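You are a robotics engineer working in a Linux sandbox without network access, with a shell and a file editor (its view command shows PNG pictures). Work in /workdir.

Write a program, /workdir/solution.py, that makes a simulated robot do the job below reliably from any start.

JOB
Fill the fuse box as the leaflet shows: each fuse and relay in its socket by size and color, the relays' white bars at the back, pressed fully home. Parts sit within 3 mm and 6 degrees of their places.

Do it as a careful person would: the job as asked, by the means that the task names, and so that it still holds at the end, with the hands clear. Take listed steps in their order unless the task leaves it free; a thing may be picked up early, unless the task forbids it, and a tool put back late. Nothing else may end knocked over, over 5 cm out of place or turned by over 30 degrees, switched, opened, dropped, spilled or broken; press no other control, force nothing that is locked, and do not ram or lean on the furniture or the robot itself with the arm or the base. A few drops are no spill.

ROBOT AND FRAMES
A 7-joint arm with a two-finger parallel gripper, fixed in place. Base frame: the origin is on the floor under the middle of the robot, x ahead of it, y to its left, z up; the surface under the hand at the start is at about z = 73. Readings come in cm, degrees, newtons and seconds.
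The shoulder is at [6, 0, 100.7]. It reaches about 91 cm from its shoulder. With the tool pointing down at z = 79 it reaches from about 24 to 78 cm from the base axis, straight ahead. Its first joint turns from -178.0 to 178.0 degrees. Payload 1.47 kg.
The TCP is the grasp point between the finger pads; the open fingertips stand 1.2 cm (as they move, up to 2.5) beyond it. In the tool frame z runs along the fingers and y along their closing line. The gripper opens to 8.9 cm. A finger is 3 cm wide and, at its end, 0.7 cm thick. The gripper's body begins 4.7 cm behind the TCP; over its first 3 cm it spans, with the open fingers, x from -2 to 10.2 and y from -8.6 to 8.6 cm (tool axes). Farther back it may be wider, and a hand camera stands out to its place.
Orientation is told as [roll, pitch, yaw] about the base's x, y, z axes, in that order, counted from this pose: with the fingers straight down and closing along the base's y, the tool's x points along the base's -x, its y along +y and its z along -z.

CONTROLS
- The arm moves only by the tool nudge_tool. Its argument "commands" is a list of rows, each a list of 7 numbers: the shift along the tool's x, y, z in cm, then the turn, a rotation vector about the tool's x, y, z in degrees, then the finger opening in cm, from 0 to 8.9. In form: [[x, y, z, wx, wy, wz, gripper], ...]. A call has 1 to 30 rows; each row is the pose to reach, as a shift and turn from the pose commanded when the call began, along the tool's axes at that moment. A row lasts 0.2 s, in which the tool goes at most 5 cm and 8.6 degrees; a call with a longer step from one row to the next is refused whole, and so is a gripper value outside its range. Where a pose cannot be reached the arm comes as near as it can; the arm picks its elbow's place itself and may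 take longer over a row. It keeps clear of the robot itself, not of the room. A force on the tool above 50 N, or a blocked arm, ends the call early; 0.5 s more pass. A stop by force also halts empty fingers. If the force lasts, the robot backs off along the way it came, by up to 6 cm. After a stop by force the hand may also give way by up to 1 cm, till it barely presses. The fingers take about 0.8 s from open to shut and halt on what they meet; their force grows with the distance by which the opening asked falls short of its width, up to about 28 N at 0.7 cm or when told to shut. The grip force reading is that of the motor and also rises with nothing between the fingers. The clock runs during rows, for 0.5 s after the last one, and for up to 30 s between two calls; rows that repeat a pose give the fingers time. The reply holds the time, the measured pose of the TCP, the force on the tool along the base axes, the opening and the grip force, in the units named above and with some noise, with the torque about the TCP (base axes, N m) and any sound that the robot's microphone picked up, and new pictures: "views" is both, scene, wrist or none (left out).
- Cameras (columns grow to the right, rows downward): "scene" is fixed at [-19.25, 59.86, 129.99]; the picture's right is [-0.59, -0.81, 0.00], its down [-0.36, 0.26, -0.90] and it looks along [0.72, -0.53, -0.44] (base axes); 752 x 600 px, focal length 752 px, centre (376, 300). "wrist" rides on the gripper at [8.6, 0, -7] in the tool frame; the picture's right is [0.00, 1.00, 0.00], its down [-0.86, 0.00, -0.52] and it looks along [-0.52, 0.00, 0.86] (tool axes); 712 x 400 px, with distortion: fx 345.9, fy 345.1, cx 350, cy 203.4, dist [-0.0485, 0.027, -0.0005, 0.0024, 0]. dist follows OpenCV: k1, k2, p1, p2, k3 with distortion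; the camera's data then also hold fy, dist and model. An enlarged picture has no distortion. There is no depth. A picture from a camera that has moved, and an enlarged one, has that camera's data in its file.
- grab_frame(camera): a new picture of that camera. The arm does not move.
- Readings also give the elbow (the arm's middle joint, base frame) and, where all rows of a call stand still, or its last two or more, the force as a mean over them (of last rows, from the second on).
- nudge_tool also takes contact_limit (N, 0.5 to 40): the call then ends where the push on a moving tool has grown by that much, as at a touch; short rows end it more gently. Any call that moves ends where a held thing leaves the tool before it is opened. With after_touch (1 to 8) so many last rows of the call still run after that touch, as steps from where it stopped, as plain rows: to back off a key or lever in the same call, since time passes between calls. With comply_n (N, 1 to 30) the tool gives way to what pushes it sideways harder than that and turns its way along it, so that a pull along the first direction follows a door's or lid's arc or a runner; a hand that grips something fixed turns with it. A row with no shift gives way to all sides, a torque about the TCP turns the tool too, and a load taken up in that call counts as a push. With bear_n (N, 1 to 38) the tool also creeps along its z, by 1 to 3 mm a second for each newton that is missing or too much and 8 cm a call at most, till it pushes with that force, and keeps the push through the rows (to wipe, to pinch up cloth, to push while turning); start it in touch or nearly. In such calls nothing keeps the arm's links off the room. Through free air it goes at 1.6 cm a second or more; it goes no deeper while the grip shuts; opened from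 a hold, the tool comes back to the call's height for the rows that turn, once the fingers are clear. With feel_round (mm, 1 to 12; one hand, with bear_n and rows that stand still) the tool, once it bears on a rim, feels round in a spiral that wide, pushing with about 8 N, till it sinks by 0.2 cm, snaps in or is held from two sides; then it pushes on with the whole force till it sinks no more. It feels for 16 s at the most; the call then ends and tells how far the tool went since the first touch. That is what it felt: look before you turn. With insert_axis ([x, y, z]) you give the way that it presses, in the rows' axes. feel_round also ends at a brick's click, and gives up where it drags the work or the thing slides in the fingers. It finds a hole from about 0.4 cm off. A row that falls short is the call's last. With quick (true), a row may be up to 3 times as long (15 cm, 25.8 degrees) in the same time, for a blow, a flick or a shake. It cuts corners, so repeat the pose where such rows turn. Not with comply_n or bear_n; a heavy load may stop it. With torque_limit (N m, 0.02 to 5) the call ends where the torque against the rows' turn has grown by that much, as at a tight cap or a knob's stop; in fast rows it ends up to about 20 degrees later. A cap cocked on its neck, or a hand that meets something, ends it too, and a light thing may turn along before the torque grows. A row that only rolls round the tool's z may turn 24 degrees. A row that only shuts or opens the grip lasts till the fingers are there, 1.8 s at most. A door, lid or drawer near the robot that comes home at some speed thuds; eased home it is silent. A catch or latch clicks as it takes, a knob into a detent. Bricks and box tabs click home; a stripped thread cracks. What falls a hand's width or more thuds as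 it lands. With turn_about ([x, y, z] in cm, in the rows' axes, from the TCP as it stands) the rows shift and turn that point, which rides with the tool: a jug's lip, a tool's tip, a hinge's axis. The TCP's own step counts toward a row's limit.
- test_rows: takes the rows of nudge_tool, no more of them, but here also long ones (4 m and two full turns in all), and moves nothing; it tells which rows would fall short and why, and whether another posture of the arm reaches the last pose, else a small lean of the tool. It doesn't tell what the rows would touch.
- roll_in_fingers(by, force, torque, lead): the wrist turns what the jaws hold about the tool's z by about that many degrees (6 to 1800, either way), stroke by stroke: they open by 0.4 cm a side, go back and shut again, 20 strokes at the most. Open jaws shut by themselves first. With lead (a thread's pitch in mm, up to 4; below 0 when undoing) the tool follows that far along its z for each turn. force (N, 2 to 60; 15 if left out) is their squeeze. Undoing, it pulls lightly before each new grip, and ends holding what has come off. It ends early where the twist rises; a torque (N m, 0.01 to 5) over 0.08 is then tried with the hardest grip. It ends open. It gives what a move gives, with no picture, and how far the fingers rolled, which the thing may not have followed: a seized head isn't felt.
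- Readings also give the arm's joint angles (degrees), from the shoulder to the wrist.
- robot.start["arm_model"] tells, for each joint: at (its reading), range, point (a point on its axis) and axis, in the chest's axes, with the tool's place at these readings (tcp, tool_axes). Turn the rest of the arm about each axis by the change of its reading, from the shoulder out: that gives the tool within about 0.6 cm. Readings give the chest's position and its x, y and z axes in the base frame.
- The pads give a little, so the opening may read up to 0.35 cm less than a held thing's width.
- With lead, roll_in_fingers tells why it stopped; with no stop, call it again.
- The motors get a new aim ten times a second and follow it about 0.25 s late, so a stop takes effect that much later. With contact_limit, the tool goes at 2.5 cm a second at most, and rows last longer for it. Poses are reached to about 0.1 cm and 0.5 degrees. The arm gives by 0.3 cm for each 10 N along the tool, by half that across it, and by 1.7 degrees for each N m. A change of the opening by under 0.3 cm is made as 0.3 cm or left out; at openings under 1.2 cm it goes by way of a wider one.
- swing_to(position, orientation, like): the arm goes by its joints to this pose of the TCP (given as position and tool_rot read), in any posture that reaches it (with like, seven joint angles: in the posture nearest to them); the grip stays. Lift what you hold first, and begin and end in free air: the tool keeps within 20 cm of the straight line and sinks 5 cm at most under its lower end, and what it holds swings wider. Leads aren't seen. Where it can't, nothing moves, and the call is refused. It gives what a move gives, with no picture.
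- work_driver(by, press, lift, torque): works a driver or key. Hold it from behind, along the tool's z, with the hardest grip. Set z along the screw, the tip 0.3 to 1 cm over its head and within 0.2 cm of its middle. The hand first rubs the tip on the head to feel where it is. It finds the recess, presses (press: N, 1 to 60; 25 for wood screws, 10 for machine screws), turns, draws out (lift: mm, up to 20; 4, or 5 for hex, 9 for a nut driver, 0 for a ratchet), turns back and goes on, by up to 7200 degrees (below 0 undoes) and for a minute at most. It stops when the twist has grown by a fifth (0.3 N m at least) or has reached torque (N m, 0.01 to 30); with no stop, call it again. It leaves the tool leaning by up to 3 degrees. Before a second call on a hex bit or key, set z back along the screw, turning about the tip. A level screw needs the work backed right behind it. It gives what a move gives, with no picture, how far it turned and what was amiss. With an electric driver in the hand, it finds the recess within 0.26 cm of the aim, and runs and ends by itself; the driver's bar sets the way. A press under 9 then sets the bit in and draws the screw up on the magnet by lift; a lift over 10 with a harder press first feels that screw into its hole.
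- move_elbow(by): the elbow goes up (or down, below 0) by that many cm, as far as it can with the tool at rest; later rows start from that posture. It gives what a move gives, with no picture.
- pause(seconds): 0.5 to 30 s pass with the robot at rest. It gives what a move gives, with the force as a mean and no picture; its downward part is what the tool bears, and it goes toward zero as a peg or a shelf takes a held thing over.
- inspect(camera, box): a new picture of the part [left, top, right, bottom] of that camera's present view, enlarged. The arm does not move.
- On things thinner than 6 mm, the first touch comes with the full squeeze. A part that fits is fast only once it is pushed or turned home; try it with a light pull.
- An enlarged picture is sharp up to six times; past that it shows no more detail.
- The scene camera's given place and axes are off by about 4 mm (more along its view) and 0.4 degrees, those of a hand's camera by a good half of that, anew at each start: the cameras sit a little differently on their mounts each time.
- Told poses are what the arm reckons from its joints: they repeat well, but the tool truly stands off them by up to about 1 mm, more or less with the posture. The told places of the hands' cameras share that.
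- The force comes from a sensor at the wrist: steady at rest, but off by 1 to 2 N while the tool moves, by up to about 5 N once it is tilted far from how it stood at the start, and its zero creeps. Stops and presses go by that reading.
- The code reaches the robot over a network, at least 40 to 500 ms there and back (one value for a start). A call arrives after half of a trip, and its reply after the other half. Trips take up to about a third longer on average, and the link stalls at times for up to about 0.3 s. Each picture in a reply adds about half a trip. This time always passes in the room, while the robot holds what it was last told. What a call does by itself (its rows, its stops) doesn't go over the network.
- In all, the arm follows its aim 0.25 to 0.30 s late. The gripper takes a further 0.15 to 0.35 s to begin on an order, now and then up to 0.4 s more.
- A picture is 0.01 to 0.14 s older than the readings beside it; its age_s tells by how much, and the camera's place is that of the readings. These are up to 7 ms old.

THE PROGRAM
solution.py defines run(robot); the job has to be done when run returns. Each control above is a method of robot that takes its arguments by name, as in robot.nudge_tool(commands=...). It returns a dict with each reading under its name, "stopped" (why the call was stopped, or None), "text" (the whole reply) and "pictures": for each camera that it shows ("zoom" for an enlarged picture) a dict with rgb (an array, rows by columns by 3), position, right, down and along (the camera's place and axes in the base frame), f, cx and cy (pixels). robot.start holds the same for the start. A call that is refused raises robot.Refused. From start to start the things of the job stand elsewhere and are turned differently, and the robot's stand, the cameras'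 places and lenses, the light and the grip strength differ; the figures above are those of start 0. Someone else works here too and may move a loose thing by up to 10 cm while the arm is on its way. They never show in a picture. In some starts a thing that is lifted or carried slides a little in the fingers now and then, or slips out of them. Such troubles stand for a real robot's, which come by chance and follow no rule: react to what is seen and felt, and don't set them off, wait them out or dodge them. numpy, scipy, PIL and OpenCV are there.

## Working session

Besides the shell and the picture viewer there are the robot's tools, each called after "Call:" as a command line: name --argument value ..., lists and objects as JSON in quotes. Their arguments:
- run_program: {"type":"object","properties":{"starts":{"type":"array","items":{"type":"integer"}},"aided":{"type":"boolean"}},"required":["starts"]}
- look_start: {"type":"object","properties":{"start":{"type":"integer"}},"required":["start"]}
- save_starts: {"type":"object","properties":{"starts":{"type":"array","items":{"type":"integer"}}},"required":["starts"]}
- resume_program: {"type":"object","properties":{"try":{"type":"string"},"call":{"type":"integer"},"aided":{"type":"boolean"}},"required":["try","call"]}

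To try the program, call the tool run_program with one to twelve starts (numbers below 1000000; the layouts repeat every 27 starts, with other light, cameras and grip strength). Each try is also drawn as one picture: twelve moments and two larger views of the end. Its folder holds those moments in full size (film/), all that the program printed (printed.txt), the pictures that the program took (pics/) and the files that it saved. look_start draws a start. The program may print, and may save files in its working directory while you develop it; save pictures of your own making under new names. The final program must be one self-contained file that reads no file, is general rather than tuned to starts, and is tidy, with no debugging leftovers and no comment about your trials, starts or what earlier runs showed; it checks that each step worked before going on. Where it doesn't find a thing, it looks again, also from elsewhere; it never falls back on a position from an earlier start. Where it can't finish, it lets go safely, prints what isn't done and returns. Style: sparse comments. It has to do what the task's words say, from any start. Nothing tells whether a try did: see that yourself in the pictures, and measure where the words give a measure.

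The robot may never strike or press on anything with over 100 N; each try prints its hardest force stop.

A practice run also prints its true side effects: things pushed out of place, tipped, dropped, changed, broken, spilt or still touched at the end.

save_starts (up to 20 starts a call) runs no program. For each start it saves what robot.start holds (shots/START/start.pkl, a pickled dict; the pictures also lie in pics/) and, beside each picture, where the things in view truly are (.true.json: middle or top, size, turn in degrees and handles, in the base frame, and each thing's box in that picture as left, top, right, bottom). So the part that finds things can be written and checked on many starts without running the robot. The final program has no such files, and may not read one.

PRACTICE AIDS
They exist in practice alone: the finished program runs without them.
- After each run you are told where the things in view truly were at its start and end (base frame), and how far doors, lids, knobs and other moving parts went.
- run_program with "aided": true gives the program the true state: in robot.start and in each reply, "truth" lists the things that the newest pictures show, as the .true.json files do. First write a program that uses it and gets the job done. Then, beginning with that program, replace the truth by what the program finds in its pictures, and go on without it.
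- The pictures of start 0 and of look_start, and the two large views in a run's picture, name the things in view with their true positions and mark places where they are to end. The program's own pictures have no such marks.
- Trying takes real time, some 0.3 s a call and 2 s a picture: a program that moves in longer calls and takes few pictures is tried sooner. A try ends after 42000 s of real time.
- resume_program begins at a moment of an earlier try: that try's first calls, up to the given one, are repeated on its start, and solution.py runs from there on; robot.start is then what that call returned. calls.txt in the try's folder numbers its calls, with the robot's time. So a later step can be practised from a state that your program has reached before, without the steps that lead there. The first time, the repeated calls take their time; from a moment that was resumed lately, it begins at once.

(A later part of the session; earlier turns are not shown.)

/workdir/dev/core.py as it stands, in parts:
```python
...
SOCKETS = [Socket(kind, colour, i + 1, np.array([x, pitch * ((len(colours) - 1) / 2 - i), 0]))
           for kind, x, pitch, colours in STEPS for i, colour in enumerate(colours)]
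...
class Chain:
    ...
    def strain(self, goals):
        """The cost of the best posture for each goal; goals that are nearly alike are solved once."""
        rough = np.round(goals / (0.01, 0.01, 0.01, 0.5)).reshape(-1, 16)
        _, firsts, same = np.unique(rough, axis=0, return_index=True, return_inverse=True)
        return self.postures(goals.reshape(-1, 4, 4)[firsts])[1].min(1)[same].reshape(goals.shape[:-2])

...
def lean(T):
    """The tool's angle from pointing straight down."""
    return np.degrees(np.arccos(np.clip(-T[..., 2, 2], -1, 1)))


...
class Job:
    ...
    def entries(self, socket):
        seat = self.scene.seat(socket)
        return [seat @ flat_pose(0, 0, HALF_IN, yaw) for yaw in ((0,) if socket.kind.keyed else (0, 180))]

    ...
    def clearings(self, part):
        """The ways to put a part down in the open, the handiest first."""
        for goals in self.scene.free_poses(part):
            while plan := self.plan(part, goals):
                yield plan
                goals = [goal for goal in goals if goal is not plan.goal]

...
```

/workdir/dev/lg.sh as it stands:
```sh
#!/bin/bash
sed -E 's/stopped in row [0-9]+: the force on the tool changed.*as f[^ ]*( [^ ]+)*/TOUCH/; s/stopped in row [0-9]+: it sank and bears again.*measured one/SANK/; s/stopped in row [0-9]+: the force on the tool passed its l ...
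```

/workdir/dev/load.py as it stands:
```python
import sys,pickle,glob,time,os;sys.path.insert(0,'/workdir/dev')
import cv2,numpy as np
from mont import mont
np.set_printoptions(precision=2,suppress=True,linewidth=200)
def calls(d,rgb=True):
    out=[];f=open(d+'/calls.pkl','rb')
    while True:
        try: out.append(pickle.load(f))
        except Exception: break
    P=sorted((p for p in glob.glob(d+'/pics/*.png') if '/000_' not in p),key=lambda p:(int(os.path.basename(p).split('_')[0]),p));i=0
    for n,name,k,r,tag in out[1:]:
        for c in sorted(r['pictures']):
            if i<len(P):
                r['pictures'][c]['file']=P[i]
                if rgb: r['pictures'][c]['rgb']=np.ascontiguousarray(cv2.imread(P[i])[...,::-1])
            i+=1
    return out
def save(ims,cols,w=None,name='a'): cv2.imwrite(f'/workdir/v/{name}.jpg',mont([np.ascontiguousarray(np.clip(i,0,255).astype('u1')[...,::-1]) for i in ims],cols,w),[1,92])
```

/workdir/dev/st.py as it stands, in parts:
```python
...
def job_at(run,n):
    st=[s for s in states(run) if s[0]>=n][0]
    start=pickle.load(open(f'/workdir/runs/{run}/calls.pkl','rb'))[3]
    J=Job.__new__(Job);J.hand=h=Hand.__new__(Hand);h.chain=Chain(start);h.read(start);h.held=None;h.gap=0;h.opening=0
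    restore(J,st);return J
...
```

```bash
cd /workdir; dev/lg.sh 031_start170 170 > /tmp/l170; grep -n "SOCKET maxi fuse 3" /tmp/l170 | head -20; n=$(grep -n "SOCKET maxi fuse 3" /tmp/l170 | head -1 | cut -d: -f1); sed -n "$n,+90p" /tmp/l170
```

```text
518:SOCKET maxi fuse 3 (blue) call 1952 time (3958, 1050, 271)
527:SOCKET maxi fuse 3 (blue) call 2040 time (4064, 1077, 287)
536:SOCKET maxi fuse 3 (blue) call 2122 time (4173, 1101, 287)
545:SOCKET maxi fuse 3 (blue) call 2207 time (4279, 1127, 287)
554:SOCKET maxi fuse 3 (blue) call 2292 time (4386, 1154, 287)
563:SOCKET maxi fuse 3 (blue) call 2376 time (4494, 1180, 287)
572:SOCKET maxi fuse 3 (blue) call 2461 time (4612, 1209, 287)
666:SOCKET maxi fuse 3 (blue) call 2693 time (4943, 1249, 287)
674:SOCKET maxi fuse 3 (blue) call 2776 time (5059, 1282, 287)
714:SOCKET maxi fuse 3 (blue) call 2987 time (5349, 1353, 287)
775:SOCKET maxi fuse 3 (blue) call 3212 time (5664, 1433, 287)
815:SOCKET maxi fuse 3 (blue) call 3422 time (5968, 1504, 287)
SOCKET maxi fuse 3 (blue) call 1952 time (3958, 1050, 271)
 pick 1952 blue maxi fuse [48.52 23.95 73.62] cost 4.9 width 3.4 open 4.6 skew 0 lean 1 -> 0
 hover [-0.1 0.02 0. ] 0.9 0.86 16.3
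 settle [ 0.03 -0.02 -0.03] 0.14
 gap 2.2 [0.8 1.2 2.7]
TROUBLE 1960 the fingers did not close on the part 
leaflet 1.402331316355617 [77.38 -5.52 73.14] 7.663674042740646
 survey 2031 3 3 9 [array([58.57, 28.54]), array([ 58.41, -28.24])]
 seen [47.95 22.53 73.94] 3 blue maxi fuse [48.14 22.79 73.62] [-0.01 1. -0.01] 0.89 48
SOCKET maxi fuse 3 (blue) call 2040 time (4064, 1077, 287)
 pick 2040 blue maxi fuse [48.14 22.79 73.62] cost 5.4 width 3.4 open 4.6 skew 0 lean 1 -> 0
 hover [-0.04 -0.1 0.01] 0.7 0.94 16.6
 settle [ 0.03 -0.05 0.02] 0.5
 gap 2.2 [-0.1 1.5 2.7]
TROUBLE 2048 the fingers did not close on the part 
leaflet 1.4170343772907867 [77.44 -5.08 73.14] 7.704063592362456
 survey 2113 3 3 6 [array([58.57, 28.54]), array([ 58.4 , -28.26])]
 seen [47.95 21.28 73.94] 3 blue maxi fuse [47.93 21.5 73.62] [-0.01 1. -0.01] 0.92 48
SOCKET maxi fuse 3 (blue) call 2122 time (4173, 1101, 287)
 pick 2122 blue maxi fuse [47.93 21.5 73.62] cost 4.9 width 3.4 open 4.6 skew 0 lean 1 -> 0
 hover [-0.08 0.01 0.01] 0.4 0.93 16.6
 settle [-0.03 0.04 -0.01] 0.4
 gap 2.2 [0. 0.9 1.9]
TROUBLE 2129 the fingers did not close on the part 
leaflet 1.406799601357509 [77.37 -5.43 73.14] 7.406579519368184
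 survey 2196 3 3 9 [array([58.56, 28.53]), array([ 58.4 , -28.22])]
 seen [47.7 20.03 73.94] 3 blue maxi fuse [47.85 20.42 73.62] [-0.01 1. -0.01] 0.92 48
SOCKET maxi fuse 3 (blue) call 2207 time (4279, 1127, 287)
 pick 2207 blue maxi fuse [47.85 20.42 73.62] cost 5.7 width 3.4 open 4.6 skew 0 lean 1 -> 0
 hover [-0.04 -0.09 0.01] 0.9 0.91 16.6
 settle [ 0.03 -0.07 -0.04] 0.36
 gap 2.2 [-0.1 1.3 2.1]
TROUBLE 2215 the fingers did not close on the part 
leaflet 1.4110347128316063 [77.43 -5.07 73.14] 7.704063592362456
 survey 2283 3 3 9 [array([58.56, 28.5 ]), array([ 58.4 , -28.25])]
 seen [47.71 19.03 73.94] 3 blue maxi fuse [47.82 19.36 73.62] [-0. 1. -0.02] 0.92 48
SOCKET maxi fuse 3 (blue) call 2292 time (4386, 1154, 287)
 pick 2292 blue maxi fuse [47.82 19.36 73.62] cost 4.9 width 3.4 open 4.6 skew 0 lean 1 -> 0
 hover [-0.05 -0.02 0.01] 0.6 0.93 16.6
 settle [-0.02 -0. -0. ] 0.1
 gap 2.2 [0.3 1.8 1.7]
TROUBLE 2299 the fingers did not close on the part 
leaflet 1.3995996793912977 [77.47 -5.51 73.14] 7.663674042740646
 survey 2366 3 3 8 [array([58.52, 28.54]), array([ 58.4 , -28.25])]
 seen [47.71 18.03 73.94] 3 blue maxi fuse [47.79 18.09 73.62] [-0.01 1. -0.02] 0.91 47
SOCKET maxi fuse 3 (blue) call 2376 time (4494, 1180, 287)
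 pick 2376 blue maxi fuse [47.79 18.09 73.62] cost 6.6 width 3.4 open 4.6 skew 0 lean 1 -> 0
 hover [-0.04 -0.08 0.01] 1.1 0.92 16.6
 settle [-0.03 0.03 0.02] 0.4
 gap 2.2 [0.1 2.1 2.1]
TROUBLE 2384 the fingers did not close on the part 
leaflet 1.41381192019418 [77.46 -5.17 73.14] 7.961158115734919
 survey 2449 3 3 8 [array([58.56, 28.54]), array([ 58.41, -28.23])]
 seen [47.96 16.53 73.94] 3 blue maxi fuse [47.89 16.81 73.62] [ 0. 1. -0.02] 0.92 46
SOCKET maxi fuse 3 (blue) call 2461 time (4612, 1209, 287)
 pick 2461 blue maxi fuse [47.89 16.81 73.62] cost 4.0 width 2.9 open 4.1 skew 0 lean 1 -> 0
 hover [-0.03 0.02 -0.02] 0.6 0.95 14.9
 stop [ 0. -0.09 1.16] [-1.4 1.6 -0.5]
TROUBLE 2466 the hand met something on its way down 
leaflet 1.409706811216378 [77.47 -5.51 73.14] 7.663674042740646
 survey 2534 3 3 6 [array([58.55, 28.49]), array([ 58.4 , -28.28])]
 seen [47.96 16.53 73.94] 3 blue maxi fuse [47.9 16.81 73.62] [ 0. -1. -0.02] 0.91 46
SOCKET maxi fuse 4 (green) call 2544 time (4718, 1232, 287)
 pick 2544 green maxi fuse [ 58.56 -28.36 76.03] cost 1.5 width 0.9 open 2.1 skew 0 lean 0 -> 0
 hover [-0.1 -0.12 0.06] 1.9 0.87 10.9
 settle [-0.03 -0.05 0.03] 0.15
 gap 0.87 [-0.5 1. -0.1]
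 load 0.1
 box error [ 0.01 0. -0.01] 4 0.002
 held [ 0.01 0. -0.03] [-0.41 -0.19 1.6 ] 0.89 5.1 
 held [-0.02 -0. -0.02] [-1.42 -0.04 1.07] 0.84 6.4 
 settle [ 0.06 0.09 -0.06] 2.0
 settle [-0.05 -0.08 -0.04] 0.47
 settle [ 0.02 0.05 -0.05] 0.47
 settle [0.04 0.02 0.09] 0.46
 settle [ 0.02 0.02 -0.05] 0.46
 over 2565 [0.03 0.03 0.23] [ 0.38 0.25 -0.01] [-0.4 1.1 -0.6] None 
 down 2566 [ 0.03 0.04 -0. ] [ 0.38 0.25 -0.01] [-0.5 1.3 0.1] TOUCH 
 felt 2567 [ 0.02 -0.04 -0.65] [-0.31 0.67 2.79] [-0.5 1.5 -0.2] SANK 
 settle [-0.05 -0.04 -0.01] 0.16
 touch [0.03 0.03 0.41] [-1.1 0.9 0.2]
 press 2575 [ 0.05 -0.01 0.29] [-4.7 0.8 15.1] None
 press 2576 [ 0.05 0.01 -0.17] [-3.6 1.8 20.7] snap None
SOCKET maxi fuse 5 (orange) call 2577 time (4772, 1235, 287)
 pick 2577 orange maxi fuse [ 35.76 -24.91 73.61] cost 8.8 width 2.9 open 4.1 skew 0 lean 61 -> 30
 hover [ 0.02 -0.2 -0.1 ] 0.8 0.91 16.5
 settle [0.02 0. 0.01] 0.04
 gap 2.89 [-0.6 1.1 0.4]
 load 0.5
 box error [ 0.01 -0.02 -0.01] 2 0.002
 held [-0.06 -0. 0.01] [-0.51 -0.35 -0.05] 0.94 14.7 
```

```bash
cd /workdir; cat dev/recorder.py; cat dev/around.py; cat dev/st.py; cat dev/tb.py; ls runs/031_start170 | head -30
```

```text
# ---- dev: recorder
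import pickle as _pk, time as _time
_LOG = []
def log(*a):
    if not _LOG: _LOG.append(open('log.txt', 'w')); np.set_printoptions(precision=2, suppress=True, linewidth=200)
    print(*a, file=_LOG[0], flush=True)
class Rec:
    def __init__(s, robot):
        s.robot, s.start, s.Refused, s.n, s.tag = robot, robot.start, robot.Refused, 0, ''
        s.f = open('calls.pkl', 'wb'); s.put('start', {}, robot.start)
    def put(s, name, k, r):
        r = dict(r); r['pictures'] = {c: {a: b for a, b in p.items() if a != 'rgb'} for c, p in r.get('pictures', {}).items()}
        s.last = r
        _pk.dump((s.n, name, k, r, s.tag), s.f); s.f.flush()
    def __getattr__(s, name):
        def call(**k):
            s.n += 1
            try:
                r = getattr(s.robot, name)(**k)
            except s.Refused as e:
                s.put(name, k, {'refused': str(e)}); log('   REFUSED', s.n, name, str(e)[:100]); raise
            for p in r.get('pictures', {}).values(): p['n'] = s.n
            s.put(name, k, r); return r
        return call
_T0 = _time.time(); _KEEP = []
def clock(): import resource; return round(_time.time() - _T0), round(_time.process_time()), resource.getrusage(0).ru_maxrss // 1024
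def keep(what, views, part, extra=None):
    if not _KEEP: _KEEP.append(open('keep.pkl', 'wb'))
    _pk.dump((what, [(v.told.get('n'), v.T, v.fingers) for v in views], part.kind.name, part.T, part.share, part.length, part.colour, extra), _KEEP[0]); _KEEP[0].flush()
def trace(e):
    import traceback
    return '' if isinstance(e, Trouble) else traceback.format_exc()
class suppress(suppress):
    def __exit__(s, t, e, tb):
        if e is not None: log('  SUPPRESSED', repr(e), trace(e))
        return super().__exit__(t, e, tb)
_STATE = []
def state(job):
    if not _STATE: _STATE.append(open('state.pkl', 'wb'))
    s = job.scene
    _pk.dump((job.hand.robot.n, s.box, s.leaflet, s.trays, np.packbits(s.top), s.white, job.hand.lens, job.surveys, [(p.kind.name, p.T, p.colour) for p in s.parts], [(SOCKETS.index(k), p.T) for k, p in s.filled.items()]), _STATE[0]); _STATE[0].flush()
def restore(job, st):
    KS = {k.name: k for k, *_ in STEPS}
    s = job.scene = job.hand.scene = Scene(st[1], st[2]); s.trays, s.white, job.hand.lens, job.surveys = st[3], st[5], st[6], st[7]
    s.top = np.unpackbits(st[4])[:s.raster[..., 0].size].reshape(s.raster.shape[:2])
    s.parts = [Part(KS[k], T, 1, 1, c) for k, T, c in st[8]]
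    s.filled = {SOCKETS[i]: Part(SOCKETS[i].kind, T, 1, 1, SOCKETS[i].colour) for i, T in st[9]}
_work = Job.work
def _work2(self):
    _work(self)
    s = self.scene; log('END', self.hand.robot.n, clock())
    self.survey(); state(self)
    log('END leaflet', s.leaflet[:2, 3], round(yaw_of(s.leaflet), 1), 'first', _FIRST[0][:2, 3], round(yaw_of(_FIRST[0]), 1), 'trays', [T[:2, 3] for T in s.trays], 'first', [T[:2, 3] for T in _FIRST[1]])
Job.work = _work2
_FIRST = []
_state = state
def state(job):
    if not _FIRST: _FIRST.extend([job.scene.leaflet, job.scene.trays])
    _state(job)
from st import *
run,which=sys.argv[1],int(sys.argv[2])
P=sorted(glob.glob(f'/workdir/runs/{run}/pics/*.png'),key=lambda p:int(os.path.basename(p).split('_')[0]))
s=''.join('w' if 'wrist' in p else 'z' for p in P)
import re
M=list(re.finditer('w{12,}',s));print([(os.path.basename(P[m.start()]),len(m.group())) for m in M])
m=M[which];sel=P[m.start()-int(sys.argv[3]):m.start()]+[P[m.start()+7]]+P[m.end():m.end()+int(sys.argv[4])]
ims=[]
for p in sel:
    im=np.ascontiguousarray(cv2.imread(p)[...,::-1]);cv2.putText(im,os.path.basename(p),(4,26),0,1,(255,0,0),2);ims.append(im)
save(ims,4,420)
from load import *
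from core import *
import core
cv2.setNumThreads(1)
class S: pass
def states(run):
    out=[];f=open(f'/workdir/runs/{run}/state.pkl','rb')
    while True:
        try: out.append(pickle.load(f))
        except Exception: break
    return out
def job_at(run,n):
    st=[s for s in states(run) if s[0]>=n][0]
    start=pickle.load(open(f'/workdir/runs/{run}/calls.pkl','rb'))[3]
    J=Job.__new__(Job);J.hand=h=Hand.__new__(Hand);h.chain=Chain(start);h.read(start);h.held=None;h.gap=0;h.opening=0
    restore(J,st);return J
KS={k.name:k for k,*_ in STEPS}
def keeps(run):
    out=[];f=open(f'/workdir/runs/{run}/keep.pkl','rb')
    while True:
        try: out.append(pickle.load(f))
        except Exception: break
    return out
def view_of(C,rec):
    n,T,fingers=rec;told=dict(next(iter(C[n][3]['pictures'].values())));told['rgb']=np.ascontiguousarray(cv2.imread(told['file'])[...,::-1])
    v=View(told,fingers=fingers);v.T=T;v.eye=T[:3,3];return v
def tool_at(C,n):
    while 'position' not in C[n][3]: n-=1
    r=C[n][3];return pose(Rotation.from_euler("xyz", r["tool_rot"], degrees=True).as_matrix()@np.diag([-1,1,-1]),r['position'])
def draw(v,kind,T,col=(255,0,0),im=None):
    im=v.rgb.copy() if im is None else im
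    P,S_=contour(v,carried(T,kind.outline),placed(T,kind.cores)+v.fingers)
    for p in v.project(P): cv2.circle(im,tuple(np.round(p).astype(int).tolist()),1,col,-1)
    return im
from st import *
def survey_views(run,which=0):
    C=calls('/workdir/runs/'+run,False)
    ns=[int(l.split()[1]) for l in open(f'/workdir/runs/{run}/log.txt') if l.startswith(' survey')]
    n=ns[which];J=job_at(run,n-1 if which==0 else n)
    idx=[i for i in range(n,max(0,n-60),-1) if C[i][1]=='grab_frame'][:12][::-1]
    views=[]
    for i in idx:
        told=dict(C[i][3]['pictures']['wrist']);told['rgb']=np.ascontiguousarray(cv2.imread(told['file'])[...,::-1])
        views.append(View(told,J.hand.lens,placed(tool_at(C,i),finger_solids(0))))
    return J,views
if __name__=='__main__':
    ims=[]
    for run in sys.argv[1:]:
        J,views=survey_views(run);s=J.scene;s.parts=[];s.filled={}
        s.find_table(views);col,seen=s.plan_view(views,0)
        sp=s.spots(views,0.12)
        im=np.ascontiguousarray(np.clip(col,0,255).astype('u1'))
        cv2.drawContours(im,cv2.findContours(s.top,cv2.RETR_LIST,cv2.CHAIN_APPROX_NONE)[0],-1,(255,0,0),1)
        for p in sp:
            c=(apply(inv(s.box),p)[:2]+s.HALF)*s.SCALE;cv2.circle(im,(int(c[1]),int(c[0])),8,(255,0,255),1)
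        print(run,len(sp));ims.append(im)
    save(ims,2)
calls.pkl
calls.txt
film
film.png
keep.pkl
log.txt
pics
printed.txt
solution.py
state.pkl
```

```bash
cd /workdir; sed -n "666,740p" /tmp/l170 | grep -v settle; grep -n "blue maxi" /tmp/l170 | head -5; cat dev/load.py; cat src/b_things.py
```

```text
SOCKET maxi fuse 3 (blue) call 2693 time (4943, 1249, 287)
 pick 2693 blue maxi fuse [47.9 16.81 73.62] cost 4.2 width 2.9 open 4.1 skew 0 lean 1 -> 0
 hover [-0. 0.01 -0.02] 0.6 0.95 14.9
 stop [0.17 0.03 1.01] [-1.7 0.8 2.2]
TROUBLE 2700 the hand met something on its way down 
leaflet 1.4016439931169191 [77.38 -5.52 73.14] 7.663674042740646
 survey 2764 0 0 10 [array([ 58.4 , -28.22]), array([58.52, 28.54])]
 seen [47.96 16.53 73.94] 3 blue maxi fuse [47.9 16.82 73.62] [-0. 1. -0.02] 0.92 46
SOCKET maxi fuse 3 (blue) call 2776 time (5059, 1282, 287)
 pick 2776 blue maxi fuse [47.9 16.82 73.62] cost 4.2 width 2.9 open 3.5 skew 0 lean 1 -> 0
 hover [-0.11 -0.05 -0.01] 1.3 0.96 15.8
 gap 2.89 [ 0.1 0.8 -0.2]
 load 0.7
 held [ 0.09 -0.06 -0.01] [-1.43 -0.09 0.27] 0.93 13.9 
 seen [39.41 23.48 73.61] 3 blue maxi fuse [39.38 23.46 73.6 ] [ 0. 1. -0.] 0.93 48
 pick 2802 blue maxi fuse [39.38 23.46 73.6 ] cost 3.1 width 2.9 open 4.1 skew 0 lean 0 -> 0
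 hover [ 0.01 -0.03 -0.01] 0.7 0.95 15.6
 gap 2.93 [0. 1.1 0. ]
 load 0.6
 held [ 0.07 -0.01 -0.04] [-0.67 0.05 -0.54] 0.91 12.5 
 seen [39.44 23.59 73.5 ] 3 blue maxi fuse [39.43 23.61 73.6 ] [ 0. 1. -0.] 0.93 48
 pick 2829 blue maxi fuse [39.43 23.61 73.6 ] cost 3.1 width 2.9 open 4.1 skew 0 lean 0 -> 0
 hover [-0.01 -0.04 0. ] 0.7 0.95 15.6
 gap 2.89 [-0.1 0.9 -0.3]
 load 0.6
 held [ 0.06 -0.03 -0.01] [-0.6 0.31 -0.59] 0.92 12.5 
 seen [39.55 23.48 73.6 ] 3 blue maxi fuse [39.51 23.48 73.61] [-0. -1. -0.] 0.93 48
 pick 2856 blue maxi fuse [39.51 23.48 73.61] cost 3.1 width 2.9 open 4.1 skew 0 lean 0 -> 0
 hover [-0.01 -0.01 0. ] 0.7 0.95 15.6
 gap 2.89 [-0.5 1. 0.2]
 load 0.1
 held [-0.08 0. -0.02] [ 0.38 -0.18 -0.56] 0.92 12.5 
 seen [39.47 23.52 73.54] 3 blue maxi fuse [39.47 23.53 73.6 ] [ 0. 1. -0.] 0.93 48
 pick 2883 blue maxi fuse [39.47 23.53 73.6 ] cost 3.1 width 2.9 open 4.1 skew 0 lean 0 -> 0
 hover [-0.01 -0.03 -0.02] 0.7 0.95 15.6
 gap 2.89 [ 0. 0.9 -0.1]
 load 0.1
 held [ 0.06 -0. -0.07] [-0.62 0.46 -0.75] 0.92 12.5 
 seen [39.44 23.58 73.51] 3 blue maxi fuse [39.45 23.57 73.6 ] [ 0. 1. -0.] 0.93 48
TROUBLE 2910 the part could not be turned the right way 
leaflet 1.4006949560050903 [77.47 -5.51 73.14] 7.663674042740646
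 survey 2977 0 0 5 [array([58.56, 28.51]), array([ 58.4 , -28.26])]
 seen [39.45 23.77 73.94] 3 blue maxi fuse [39.46 23.58 73.6 ] [ 0. 1. -0.] 0.93 48
SOCKET maxi fuse 3 (blue) call 2987 time (5349, 1353, 287)
 pick 2987 blue maxi fuse [39.46 23.58 73.6 ] cost 3.1 width 2.9 open 4.1 skew 0 lean 0 -> 0
 hover [-0. -0.03 0. ] 0.6 0.95 15.6
 gap 2.93 [-0.6 0.9 -0.1]
 load 0.4
 held [ 0.07 0.02 -0.01] [-0.71 -0.52 -0.1 ] 0.89 12.5 
 seen [39.45 23.49 73.54] 3 blue maxi fuse [39.44 23.5 73.6 ] [ 0. 1. -0.] 0.93 48
 pick 3014 blue maxi fuse [39.44 23.5 73.6 ] cost 3.1 width 2.9 open 4.1 skew 0 lean 0 -> 0
 hover [ 0.01 -0.04 0.01] 0.7 0.95 15.6
 gap 2.89 [0. 0.9 0.2]
 load 0.6
 held [ 0.08 -0.03 0. ] [-0.61 0.38 -0.58] 0.92 12.5 
 seen [39.46 23.47 73.5 ] 3 blue maxi fuse [39.44 23.49 73.6 ] [ 0. 1. -0.] 0.93 48
 pick 3041 blue maxi fuse [39.44 23.49 73.6 ] cost 3.1 width 2.9 open 4.1 skew 0 lean 0 -> 0
 hover [ 0.01 -0.04 -0. ] 0.8 0.95 15.6
 gap 2.89 [-0.7 0.6 -0.2]
 load 0.6
 held [ 0.09 -0.03 -0.01] [-0.62 0.3 -0.82] 0.92 12.5 
 seen [39.49 23.5 73.5 ] 3 blue maxi fuse [39.47 23.49 73.6 ] [ 0. 1. -0.] 0.93 48
 pick 3069 blue maxi fuse [39.47 23.49 73.6 ] cost 3.1 width 2.9 open 4.1 skew 0 lean 0 -> 0
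 hover [-0.02 -0.04 -0. ] 0.7 0.94 15.6
 gap 2.89 [-0.1 0.8 0.6]
14: seen [48.45 23.53 73.94] 3 blue maxi fuse [48.52 23.95 73.62] [ 0.02 -1. -0. ] 0.93 46
37: seen [49.69 28.78 73.94] 3 blue maxi fuse [49.96 25.59 75.86] [0. 0. 1.] 0.45 33 0.39 0.44 0.35
90: seen [49.95 26.28 73.94] 3 blue maxi fuse [48.42 23.89 73.61] [-0. 1. -0.] 0.92 34 0.40 0.92 0.45
119: seen [50.2 20.53 73.94] 3 blue maxi fuse [48.45 23.89 73.61] [ 0.01 -1. -0. ] 0.9 29 0.47 0.90 0.49
519: pick 1952 blue maxi fuse [48.52 23.95 73.62] cost 4.9 width 3.4 open 4.6 skew 0 lean 1 -> 0
import sys,pickle,glob,time,os;sys.path.insert(0,'/workdir/dev')
import cv2,numpy as np
from mont import mont
np.set_printoptions(precision=2,suppress=True,linewidth=200)
def calls(d,rgb=True):
    out=[];f=open(d+'/calls.pkl','rb')
    while True:
        try: out.append(pickle.load(f))
        except Exception: break
    P=sorted((p for p in glob.glob(d+'/pics/*.png') if '/000_' not in p),key=lambda p:(int(os.path.basename(p).split('_')[0]),p));i=0
    for n,name,k,r,tag in out[1:]:
        for c in sorted(r['pictures']):
            if i<len(P):
                r['pictures'][c]['file']=P[i]
                if rgb: r['pictures'][c]['rgb']=np.ascontiguousarray(cv2.imread(P[i])[...,::-1])
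            i+=1
    return out
def save(ims,cols,w=None,name='a'): cv2.imwrite(f'/workdir/v/{name}.jpg',mont([np.ascontiguousarray(np.clip(i,0,255).astype('u1')[...,::-1]) for i in ims],cols,w),[1,92])
# ---------------------------------------------------------------- the things

@dataclass(frozen=True)
class Kind:
    """A part's shape. Its origin lies under the middle of its body, with z up and the bar at +x."""
    name: str
    size: tuple
    pin: float
    blades: tuple  # x, y, width along x, width along y
    window: tuple = None

    @property
    def keyed(self):
        return self.window is None

    @property
    def middle(self):
        return Z * self.size[2] / 2

    def gripped_at(self, axis):
        """The point midway between fingers that close along this axis."""
        return self.middle - Z * self.pin / 2 * (axis == 2)

    @cached_property
    def body(self):
        return pose(position=self.middle), np.array(self.size) / 2

    @cached_property
    def prongs(self):
        return [block((x - a / 2, y - b / 2, -self.pin), (x + a / 2, y + b / 2, 0))
                for x, y, a, b in self.blades]

    @cached_property
    def solids(self):
        return [self.body, block(corners(self.prongs).min(0), corners(self.prongs).max(0))]

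    @cached_property
    def cores(self):
        """Solids that hide what lies behind the part, but not its own edges."""
        return grown([self.body], -0.07) + grown(self.prongs, -0.02)

    @cached_property
    def prints(self):
        """A relay's white bar, or a fuse's two windows."""
        x, y, z = self.body[1]
        if self.keyed:
            return [block((x - 0.49, 0.13 - y, 2 * z), (x - 0.12, y - 0.13, 2 * z + 0.01))]
        width, low, high = self.window
        return [block((-width / 2, side * y, low), (width / 2, side * (y + 0.01), high)) for side in (-1, 1)]

    @cached_property
    def outline(self):
        return np.concatenate([edges(self.body, 0.1)] + [edges(s) for s in self.prongs + self.prints])


LARGE = Kind("large relay", (2.8, 2.8, 2.6), 1.1,
             ((0, 0.84, 0.63, 0.08), (0, -0.84, 0.63, 0.08),
              (0.84, 0, 0.08, 0.63), (-0.8, 0, 0.63, 0.08)))
SMALL = Kind("small relay", (2.3, 1.55, 2.6), 1.1,
             ((0.7, 0.45, 0.48, 0.08), (0.7, -0.45, 0.48, 0.08),
              (0, 0, 0.08, 0.63), (-0.75, 0, 0.08, 0.63)))
CARTRIDGE = Kind("cartridge fuse", (1.7, 1.3, 2.1), 1.0,
                 ((0, 0.36, 0.8, 0.08), (0, -0.36, 0.8, 0.08)), (0.76, 0.6, 1.4))
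MAXI = Kind("maxi fuse", (2.9, 0.9, 2.2), 1.2,
            ((0.815, 0, 0.8, 0.08), (-0.815, 0, 0.8, 0.08)), (1.3, 0.6, 1.4))

# The leaflet's steps: the kind, its row's place on the box, the pitch, the colours from the left.
STEPS = ((LARGE, 6.2, 5.2, ("black", "grey", "grey", "black")),
         (SMALL, 2.0, 5.2, ("blue", "black", "blue", "black")),
         (CARTRIDGE, -1.8, 3.4, ("pink", "green", "red", "pink", "yellow", "green")),
         (MAXI, -6.0, 3.4, ("orange", "yellow", "blue", "green", "orange", "yellow")))


@dataclass(eq=False)
class Socket:
    kind: Kind
    colour: str
    number: int
    place: np.ndarray

    def __str__(self):
        return f"{self.kind.name} {self.number} ({self.colour})"

    def takes(self, part):
        return (part.kind, part.colour) == (self.kind, self.colour)


SOCKETS = [Socket(kind, colour, i + 1, np.array([x, pitch * ((len(colours) - 1) / 2 - i), 0]))
           for kind, x, pitch, colours in STEPS for i, colour in enumerate(colours)]

HUES = {"red": 0, "orange": 28, "yellow": 53, "green": 138, "blue": 218, "pink": 321}
TAN = np.array([0.16, 0.05, -0.21])

# The box is told from the middle of its top, a tray likewise, the leaflet from its lower edge.
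TABLE_GUESS, BOX_HEIGHT, TRAY_HEIGHT = 73.0, 4.23, 1.8
HOUSING = block((-9.3, -11, -BOX_HEIGHT), (9.3, 11, -0.03))
PLATE = block((-9.65, -13.8, -BOX_HEIGHT), (9.65, 13.8, -3.73))
FITTINGS = [block((9, -8.2, -3.3), (13.9, -5.8, -0.75)),
            *(block((-1.4, 11 * y, -3.8), (1.4, 12.9 * y, -3.0)) for y in (-1, 1)),
            *(block((-0.55, 11.5 * y, -3.8), (0.55, 12.6 * y, -2.5)) for y in (-1, 1)),
            *(block((8 * x, 12.2 * y, -3.8), (9.2 * x, 13.4 * y, -3.1)) for x in (-1, 1) for y in (-1, 1))]
TRAY = block((-7.9, -10.8, -TRAY_HEIGHT), (7.9, 10.8, 0))
PAGE = pose(turn(Y, -60), (0, 0, 0.3))
LEAFLET = [block((-0.3, -21.2, -0.5), (30, 21.2, 0.1), PAGE), block((0, -21.2, 0), (22, 21.2, 0.3))]
# The leaflet's pictures: x, y, height, width, turn, darkness.
PANELS = ((19.7, 15.3, 4.9, 7.6, -10, 1), (18.2, 5.2, 4.6, 7.8, -10, 0.5), (18.3, -4.8, 4.6, 7.8, -10, 0.5),
          (18.3, -14.9, 4.6, 7.8, -10, 0.5), (5.2, 14.9, 4.6, 7.8, -10, 0.5), (6.2, 2.5, 7.2, 11.8, -10, 1),
          (5.2, -12.5, 8.4, 12.1, 0, 1), (28.1, 13.3, 2, 13.5, 0, 0.45), (12.6, -11.6, 1.4, 13, 0, 0.45))
```

```bash
cd /workdir; cat src/f_scene.py; cat dev/pl.py | head -40
```

```text
# ---------------------------------------------------------------- the scene

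def find_leaflet(views, guess, reach):
    """The leaflet's pose within reach of a guess, and how well it matches."""
    def match(view, image, poses):
        shade, shown = np.moveaxis(view.sample(apply(poses, points), image), -1, 0)
        count = shown.sum(1, keepdims=True) + 1e-6
        a, b = (shown * (v - (shown * v).sum(1, keepdims=True) / count) for v in (shade, drawing))
        return (a * b).sum(1) / (norm(a) * norm(b) + 1) * shown.mean(1)

    points = grid(np.arange(0.6, 29.5, 1.5), np.arange(-20.25, 21, 1.5), [0])
    drawing = np.zeros(len(points))
    for x, y, a, b, yaw, darkness in PANELS:
        outside = distance(points, [(flat_pose(x, y, 0, yaw), np.array([a, b, 9]) / 2)])
        drawing -= darkness * np.clip(0.5 - outside / 0.8, 0, 1)
    points, best, step = apply(PAGE, points), guess, np.max(reach) / 14
    while True:
        steps = grid(*[np.arange(-r, r + 1e-6, s) for r, s in zip(reach, (0.7 * step, 0.7 * step, 2 * step))])
        poses = best @ pose(turn(Z, steps[:, 2]), steps * (1, 1, 0))
        scores, batches = 0, np.array_split(poses, len(poses) // 100 + 1)
        for view in views:
            image = np.dstack([blur(view.rgb.mean(-1), 1 + step), ~view.cover(view.fingers, 0.3)])
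            image[[0, -1]] = image[:, [0, -1]] = 0
            scores = scores + np.concatenate([match(view, image, batch) for batch in batches])
        best, reach, step = poses[scores.argmax()], (step, step, 3 * step), step / 2.1
        if step < 0.08:
            return scores.max(), best


def tint(rgb):
    """A colour apart from its brightness."""
    logs = np.log(rgb + 0.08)
    return logs - logs.mean(-1, keepdims=True)


def hue(rgb):
    return cv2.cvtColor(np.float32(rgb).reshape(-1, 1, 3), cv2.COLOR_RGB2HSV)[..., 0].reshape(np.shape(rgb)[:-1])


def disc(radius):
    return cv2.getStructuringElement(cv2.MORPH_ELLIPSE, (2 * radius + 1,) * 2)


def crisp(rgb):
    """The pixels on edges that are too sharp for a shadow's and too long for grain."""
    fine, coarse = (np.sqrt(sum((g ** 2).sum(-1) for g in np.gradient(blur(np.log(rgb + 40.0), sigma), axis=(0, 1))))
                    for sigma in (0.8, 2.5))
    sharp = (fine > 0.035) & (fine > 1.6 * coarse)
    return sharp & (blur(sharp, 2.5) > 0.11)


class Scene:
    """What is known of the things on the table."""

    SCALE, HALF = 4, (50, 80)

    def __init__(self, box, leaflet=None):
        self.box, self.table = box, box[2, 3] - BOX_HEIGHT
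        self.leaflet, self.trays, self.parts, self.filled = leaflet, [], [], {}
        self.raster = sheet(shifted(box, -Z * BOX_HEIGHT), self.HALF, self.SCALE)
        self.white = self.top = None

    def seat(self, socket):
        return self.box @ pose(position=socket.place)

    def missing(self):
        """The sockets for which no part is known."""
        sockets = [socket for socket in SOCKETS if socket not in self.filled]
        for part in self.parts:
            taken = next((socket for socket in sockets if socket.takes(part)), None)
            sockets = [socket for socket in sockets if socket is not taken]
        return sockets

    def missing_kinds(self):
        return list(dict.fromkeys(socket.kind for socket in self.missing()))

    def on_box(self, part):
        return distance(part.middle, grown(placed(self.box, [HOUSING]), 9 * Z)) < 0

    @property
    def surfaces(self):
        return placed(self.box, [PLATE, HOUSING]) + [placed(T, [TRAY])[0] for T in self.trays]

    @property
    def furniture(self):
        stand = [] if self.leaflet is None else placed(self.leaflet, LEAFLET)
        return self.surfaces + placed(self.box, FITTINGS) + stand

    def solids(self, but=None):
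        parts = [part for part in self.parts + list(self.filled.values()) if part is not but]
        return self.furniture + [solid for part in parts for solid in part.solids]

    def obstacles(self, but=None):
        return [slab(self.table)] + self.solids(but)

    def blockers(self, point, but=None):
        return grown(near(point, self.solids(but), 14), -0.08)

    def levels(self, point):
        """The heights on which a part near this point may rest, and whether they have holes."""
        tops = {part.kind.size[2] for part in self.filled.values() if norm((part.middle - point)[:2]) < 3}
        found, covered = [(self.box[2, 3] + top, False) for top in tops], False
        for T, half in self.surfaces[::-1]:
            z = T[2, 3] + half[2]
            outside = distance(np.r_[point[:2], z], [(T, half + 9 * Z)])
            if outside < 2 and not covered:
                found.append((z, bool(z > self.table + 1)))
                covered = outside < -2
        return found + [(self.table, False)] * (not covered)

    def mosaic(self, views, images, points):
        """The mean over the views of their images at the points; the last channel is the weight."""
        total = sum(view.sample(points, image.astype(np.float32)) * view.shows(points)[..., None]
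                    for view, image in zip(views, images))
        return total[..., :-1] / np.maximum(total[..., -1:], 0.5), total[..., -1]

    def plan_view(self, views, height):
        """The colours on a level plane, as seen past the fingers, the box and the leaflet."""
        fixed = placed(self.box, [PLATE, HOUSING]) + placed(self.leaflet, LEAFLET)
        images = (np.dstack([view.rgb, np.ones(view.rgb.shape[:2])]) * ~view.cover(view.fingers + fixed, 0.3)[..., None]
                  for view in views)
        return self.mosaic(views, images, self.raster + Z * height)

    def find_table(self, views):
        colours, seen = self.plan_view(views, 0)
        self.white = np.median(colours[(seen > 0.9) & (norm(self.raster - self.box[:3, 3]) < 26)], 0)
        colours = colours / self.white
        light = (norm(tint(colours)) < 0.08) & (colours.mean(-1) > 0.65)
        labels, _ = ndimage.label(cv2.morphologyEx(light.astype(np.uint8), cv2.MORPH_OPEN, disc(8)))
        kept = np.isin(labels, labels[norm(self.raster - self.box[:3, 3]) < 45]) & (labels > 0)
        kept &= norm(self.raster[..., :2]) > 40  # the robot's own stand may be as light as the table
        hull = cv2.convexHull(cv2.findNonZero(np.uint8(kept)))
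        self.top = cv2.fillConvexPoly(np.zeros(kept.shape, np.uint8), hull, 1)

    def find_trays(self, views):
        colours, seen = self.plan_view(views, TRAY_HEIGHT)
        shade = tint(colours / self.white)
        votes = np.float32((norm(shade - TAN) < 0.15) * 1.0 - (norm(shade) < 0.08) * (seen > 0.9)) * self.top
        inside = distance(sheet(np.eye(4), (15, 15), self.SCALE), [(np.eye(4), TRAY[1])])
        drawing, self.trays = np.float32((inside < 0) * 2.0 - (inside < 1)), []
        templates = {yaw: ndimage.rotate(drawing, yaw, reshape=False, order=1) for yaw in range(0, 180, 2)}
        while True:
            score, offset, yaw = max(((*summit(cv2.matchTemplate(votes, template, cv2.TM_CCORR)), yaw)
                                      for yaw, template in templates.items()), key=lambda item: item[0])
            if score < 0.45 * (inside < 0).sum():
                return
            T = self.box @ flat_pose(*offset / self.SCALE, TRAY_HEIGHT - BOX_HEIGHT, yaw)
            self.trays.append(T)
            votes[distance(self.raster, placed(T, [TRAY])) < 0.5] = -1

    def strange(self, view):
        """The pixels that the known things don't explain, and those that could show something."""
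        image = blur(view.rgb, 0.7) / self.white
        shade, light = tint(image), image.mean(-1)
        plate, housing, *trays = self.surfaces
        known = self.solids()[len(self.surfaces):]
        open_ = ~view.cover(known + view.fingers, 0.4)
        pixels = grid(*[np.arange(n) for n in light.shape])[:, ::-1]
        cells = (apply(inv(self.box), view.on_plane(pixels, self.table))[:, :2] + self.HALF) * self.SCALE
        open_ &= ndimage.map_coordinates(cv2.erode(self.top, disc(5)), cells.T, order=0).reshape(light.shape) > 0
        bare = ~view.cover(self.surfaces, 0.4)
        wide = ~view.cover(grown(self.surfaces, -0.3 * (X + Y)))
        plain = wide & (norm(shade) < 0.11) & (light > 0.42)
        plain |= view.cover([housing], 0.3) & (norm(shade) < 0.16)
        plain |= view.cover(trays, 0.3) & (norm(shade - TAN) < 0.16) & (light > 0.3)
        ochre = view.cover([plate], 0.3) & (np.abs(hue(image) - 47) < 9) & (light > 0.2)
        rim = ochre & open_ & (norm(shade) > 0.45)
        if rim.any():  # a yellow part is lighter and more vivid than the plate
            plain |= ochre & (image[..., 1] < 1.25 * np.median(image[rim, 1])) & (np.ptp(image, axis=-1) < 0.78)
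        odd = cv2.morphologyEx(np.uint8(~plain & open_), cv2.MORPH_OPEN, disc(3)) > 0
        sharp = ndimage.binary_fill_holes(cv2.dilate(np.uint8(crisp(view.rgb) & bare & open_), disc(2)))
        return np.dstack([(odd | sharp) & open_, open_])

    def spots(self, views, least):
        """The places where the views show something unknown, the plainest first."""
        points = self.raster + 0.8 * Z
        for T, half in self.surfaces:
            points[distance(self.raster, [(T, half + Z)]) < 0, 2] = T[2, 3] + half[2] + 0.8
        odd = blur(self.mosaic(views, [self.strange(view) for view in views], points)[0][..., 0], 0.8 * self.SCALE)
        peaks = (odd > least) & (odd == cv2.dilate(odd, disc(2 * self.SCALE)))
        self.odd = odd  #DEV
        return list(points[peaks][np.argsort(-odd[peaks])])

    def box_spots(self, views):
        """The places on the box where a missing part most likely lies, since a dark one hardly shows."""
        fits, spots = [], []
        for spot in apply(self.box, grid(np.linspace(-8, 8, 6), np.linspace(-9.6, 9.6, 7), [1.2])):
            fits.append(recognise(views, spot, self.missing_kinds(), self.levels(spot), self.blockers(spot)))
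        for fit in sorted(fits, key=lambda fit: -fit.evidence):
            if self.has_room(fit) and all(norm(fit.middle - spot) > 1.5 for spot in spots):
                log('  box spot', fit.middle, round(fit.share, 2), round(fit.length))  #DEV
                spots.append(fit.middle)
        return spots[:3]

    def has_room(self, part):
        return clearance(part.T[None], [part.kind.body], self.obstacles())[0] > -0.45

    def identify(self, views, spot, thorough):
        """The part that close-ups show at a spot, if it is a new one."""
        blockers, levels, kinds = self.blockers(spot), self.levels(spot), [kind for kind, *_ in STEPS]
        part = recognise(views, spot, kinds, levels, blockers)
        fits = []  #DEV
        if thorough and part.share < CLEAR and self.missing():
            fits = [part, recognise(views, np.r_[part.middle[:2], spot[2]], kinds, levels, blockers),
                    recognise(views, spot, self.missing_kinds(), levels, blockers, leaning=True)]
            part = max(fits, key=lambda fit: fit.evidence)
        part = best_turned(views, part, blockers)
        part.colour = colour_of(views, part, self.white, blockers)
        sunk = self.table - corners(part.solids)[:, 2].min()
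        if abs(sunk) < 0.2:
            part.T = shifted(part.T, sunk * Z)
        log('  seen', spot, len(views), part.colour, part.kind.name, part.middle, part.T[2, :3], round(part.share, 2), round(part.length), *['%.2f' % f.share for f in fits])  #DEV
        keep('seen', views, part, spot)  #DEV
        least = 0.58 if norm((part.middle - spot)[:2]) < 2 else CLEAR
        return part if part.share > least and part.evidence > 7 and part.colour and self.has_room(part) else None

    def free_spots(self, part):
        """Two open places on the table within easy reach."""
        spots = self.raster[::6, ::6].reshape(-1, 3)
        inland = ndimage.distance_transform_edt(self.top)[::6, ::6].ravel() / self.SCALE
        merit = np.minimum(distance(spots, self.solids(part)), 10) + np.interp(inland, (0, 7, 14), (-50, 0, 3))
        merit -= 0.25 * np.abs(norm(spots[:, :2]) - 46) + 0.03 * norm(spots - self.box[:3, 3])
        for _ in range(2):
            spot = spots[merit.argmax()]
            merit[norm(spots - spot) < 12] = -99
            yield spot

    def free_poses(self, part):
        """Sets of poses in which a part can be put down in the open, the handiest first."""
        flat, edgewise = (turn(X, 90) @ turn(Z, rolls) for rolls in ((0, 180), (90, 270)))
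        for spot in self.free_spots(part):
            for turns in [turn(Z, (0, 90))] * part.kind.keyed + [flat, edgewise]:
                yield [resting(part.kind, turn(Z, bearing(spot) + yaw) @ R, spot) for R in turns for yaw in (0, 180)]

    def carried_poses(self, part):
        """Poses in the open in which a part rests on the same face as now."""
        R = max(Rotation.create_group("O").as_matrix(), key=lambda R: R[2] @ part.T[2, :3])
        spot = next(self.free_spots(part))
        return [resting(part.kind, turn(Z, yaw) @ R, spot) for yaw in range(0, 360, 90)]


from tb import *
from multiprocessing import Pool
RUNS=[os.path.basename(d) for d in sorted(glob.glob('/workdir/runs/*')) if os.path.exists(d+'/keep.pkl') and len(glob.glob(d+'/pics/*.png'))>100]
def f(run):
    J,views=survey_views(run);s=J.scene;A=[];B=[]
    for v in views:
        image=blur(v.rgb,0.7)/s.white;plate,housing,*trays=s.surfaces
        others=v.cover(s.solids()[1:]+v.fingers,0.3)
        m=v.cover([plate],-0.1)&~others
        if m.sum()<300: continue
        ochre=m&(np.abs(hue(image)-47)<9)
        ref=np.median(image[m][:,1])
        o=cv2.erode(np.float32(image[...,1]*m),disc(3))
        A.append((ref,o.max(),o.max()/ref,cv2.erode(np.float32(np.ptp(image,axis=-1)*m),disc(3)).max()))
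        for p in s.parts:
            if p.colour=='yellow' and p.middle[2]<74.5 and v.shows(p.middle,20) and not hidden(v.eye,p.middle[None]+Z*.6,s.surfaces+grown(v.fingers,.5))[0]:
                k=v.cover(p.solids[:1],-0.1)&(np.abs(hue(image)-50)<12)&(np.ptp(image,axis=-1)>.3)
                if k.sum()>30: B.append((np.median(image[k][:,1]),np.median(image[k][:,1])/ref,np.median(np.ptp(image[k],axis=-1))))
    return run,s.white.round(),np.median(A,0),np.max(A,0),(np.median(B,0),np.min(B,0)) if B else ''
if __name__=='__main__':
    with Pool(2) as P:
        for r in P.imap(f,RUNS): print(*r[:4],*r[4])
```

```bash
cd /workdir/dev; cat > u1.py <<'E'
from st import *
J=job_at('031_start170',2987);s=J.scene;J.failed=[]
part=s.parts[0];sock=SOCKETS[16];print(sock,part.middle,s.box[:3,3],s.table)
t=time.time()
p=J.plan(part,J.entries(sock));print('direct',p and (p.cost,p.width,lean(part.T@p.grasp),lean(p.goal@p.grasp)))
for plan in J.clearings(part):
    o=J.plan(replace(part,T=plan.goal),J.entries(sock),part,margin=0.8)
    print(round(plan.cost,1),plan.width,plan.goal[:3,3],plan.goal[2,:3],plan.goal[:3,2],'->',o and (round(o.cost,1),o.width,lean(plan.goal@o.grasp).round(),lean(o.goal@o.grasp).round(), J.hand.chain.strain(np.array([plan.goal@o.grasp,o.goal@o.grasp]))))
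E
python u1.py; grep -h "pick.*maxi" ../runs/031_*/log.txt | awk '{print $(NF-11),$(NF-10),$(NF-9),$(NF-8),$(NF-2),$(NF-1),$NF}' | sort -k2 -n | uniq -c | tail -50
```

```text
maxi fuse 3 (blue) [39.46 23.58 73.6 ] [59.48  0.05 77.37] 73.1447661979594
direct None
3.1 2.9 [38.89 24.46 73.59] [0. 1. 0.] [ 0.51 -0.86  0.  ] -> None
3.1 2.9 [40.01 22.57 73.59] [0. 1. 0.] [-0.51  0.86  0.  ] -> None
3.1 2.9 [ 38.96 -23.93  73.59] [0. 1. 0.] [0.5  0.86 0.  ] -> None
3.1 2.9 [ 40.07 -22.03  73.59] [0. 1. 0.] [-0.5  -0.86  0.  ] -> None
     20 cost 1.5 width 0.9 0 -> 0
      4 cost 1.5 width 0.9 1 -> 0
      1 cost 2.2 width 0.9 10 -> 10
     22 cost 3.1 width 2.9 0 -> 0
      4 cost 3.1 width 2.9 1 -> 0
      3 cost 3.2 width 2.9 0 -> 0
      2 cost 3.2 width 2.9 1 -> 0
      1 cost 3.3 width 2.9 1 -> 0
      1 cost 4.0 width 2.9 1 -> 0
      2 cost 4.2 width 2.9 1 -> 0
      1 cost 4.9 width 3.4 0 -> 0
      3 cost 4.9 width 3.4 1 -> 0
      1 cost 5.1 width 3.4 9 -> 0
      1 cost 5.2 width 3.4 12 -> 0
      1 cost 5.4 width 3.4 1 -> 0
      1 cost 5.6 width 3.4 18 -> 0
      1 cost 5.7 width 3.4 1 -> 0
      1 cost 6.6 width 3.4 1 -> 0
      1 cost 7.1 width 2.9 57 -> 35
      1 cost 7.3 width 2.9 65 -> 25
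      1 cost 7.4 width 2.9 65 -> 25
      1 cost 7.5 width 2.9 50 -> 40
      1 cost 7.5 width 2.9 60 -> 30
      1 cost 7.6 width 2.9 60 -> 30
      1 cost 7.7 width 2.9 61 -> 30
      1 cost 7.8 width 2.9 60 -> 30
      2 cost 7.8 width 2.9 61 -> 30
      5 cost 7.9 width 2.9 60 -> 30
      1 cost 7.9 width 2.9 61 -> 30
      1 cost 7.9 width 2.9 65 -> 25
      1 cost 8.0 width 2.9 47 -> 45
      6 cost 8.0 width 2.9 60 -> 30
      2 cost 8.0 width 2.9 61 -> 30
      1 cost 8.6 width 3.4 0 -> 0
      1 cost 8.8 width 2.9 61 -> 30
      1 cost 9.3 width 2.9 0 -> 0
      1 cost 9.6 width 3.4 14 -> 4
```

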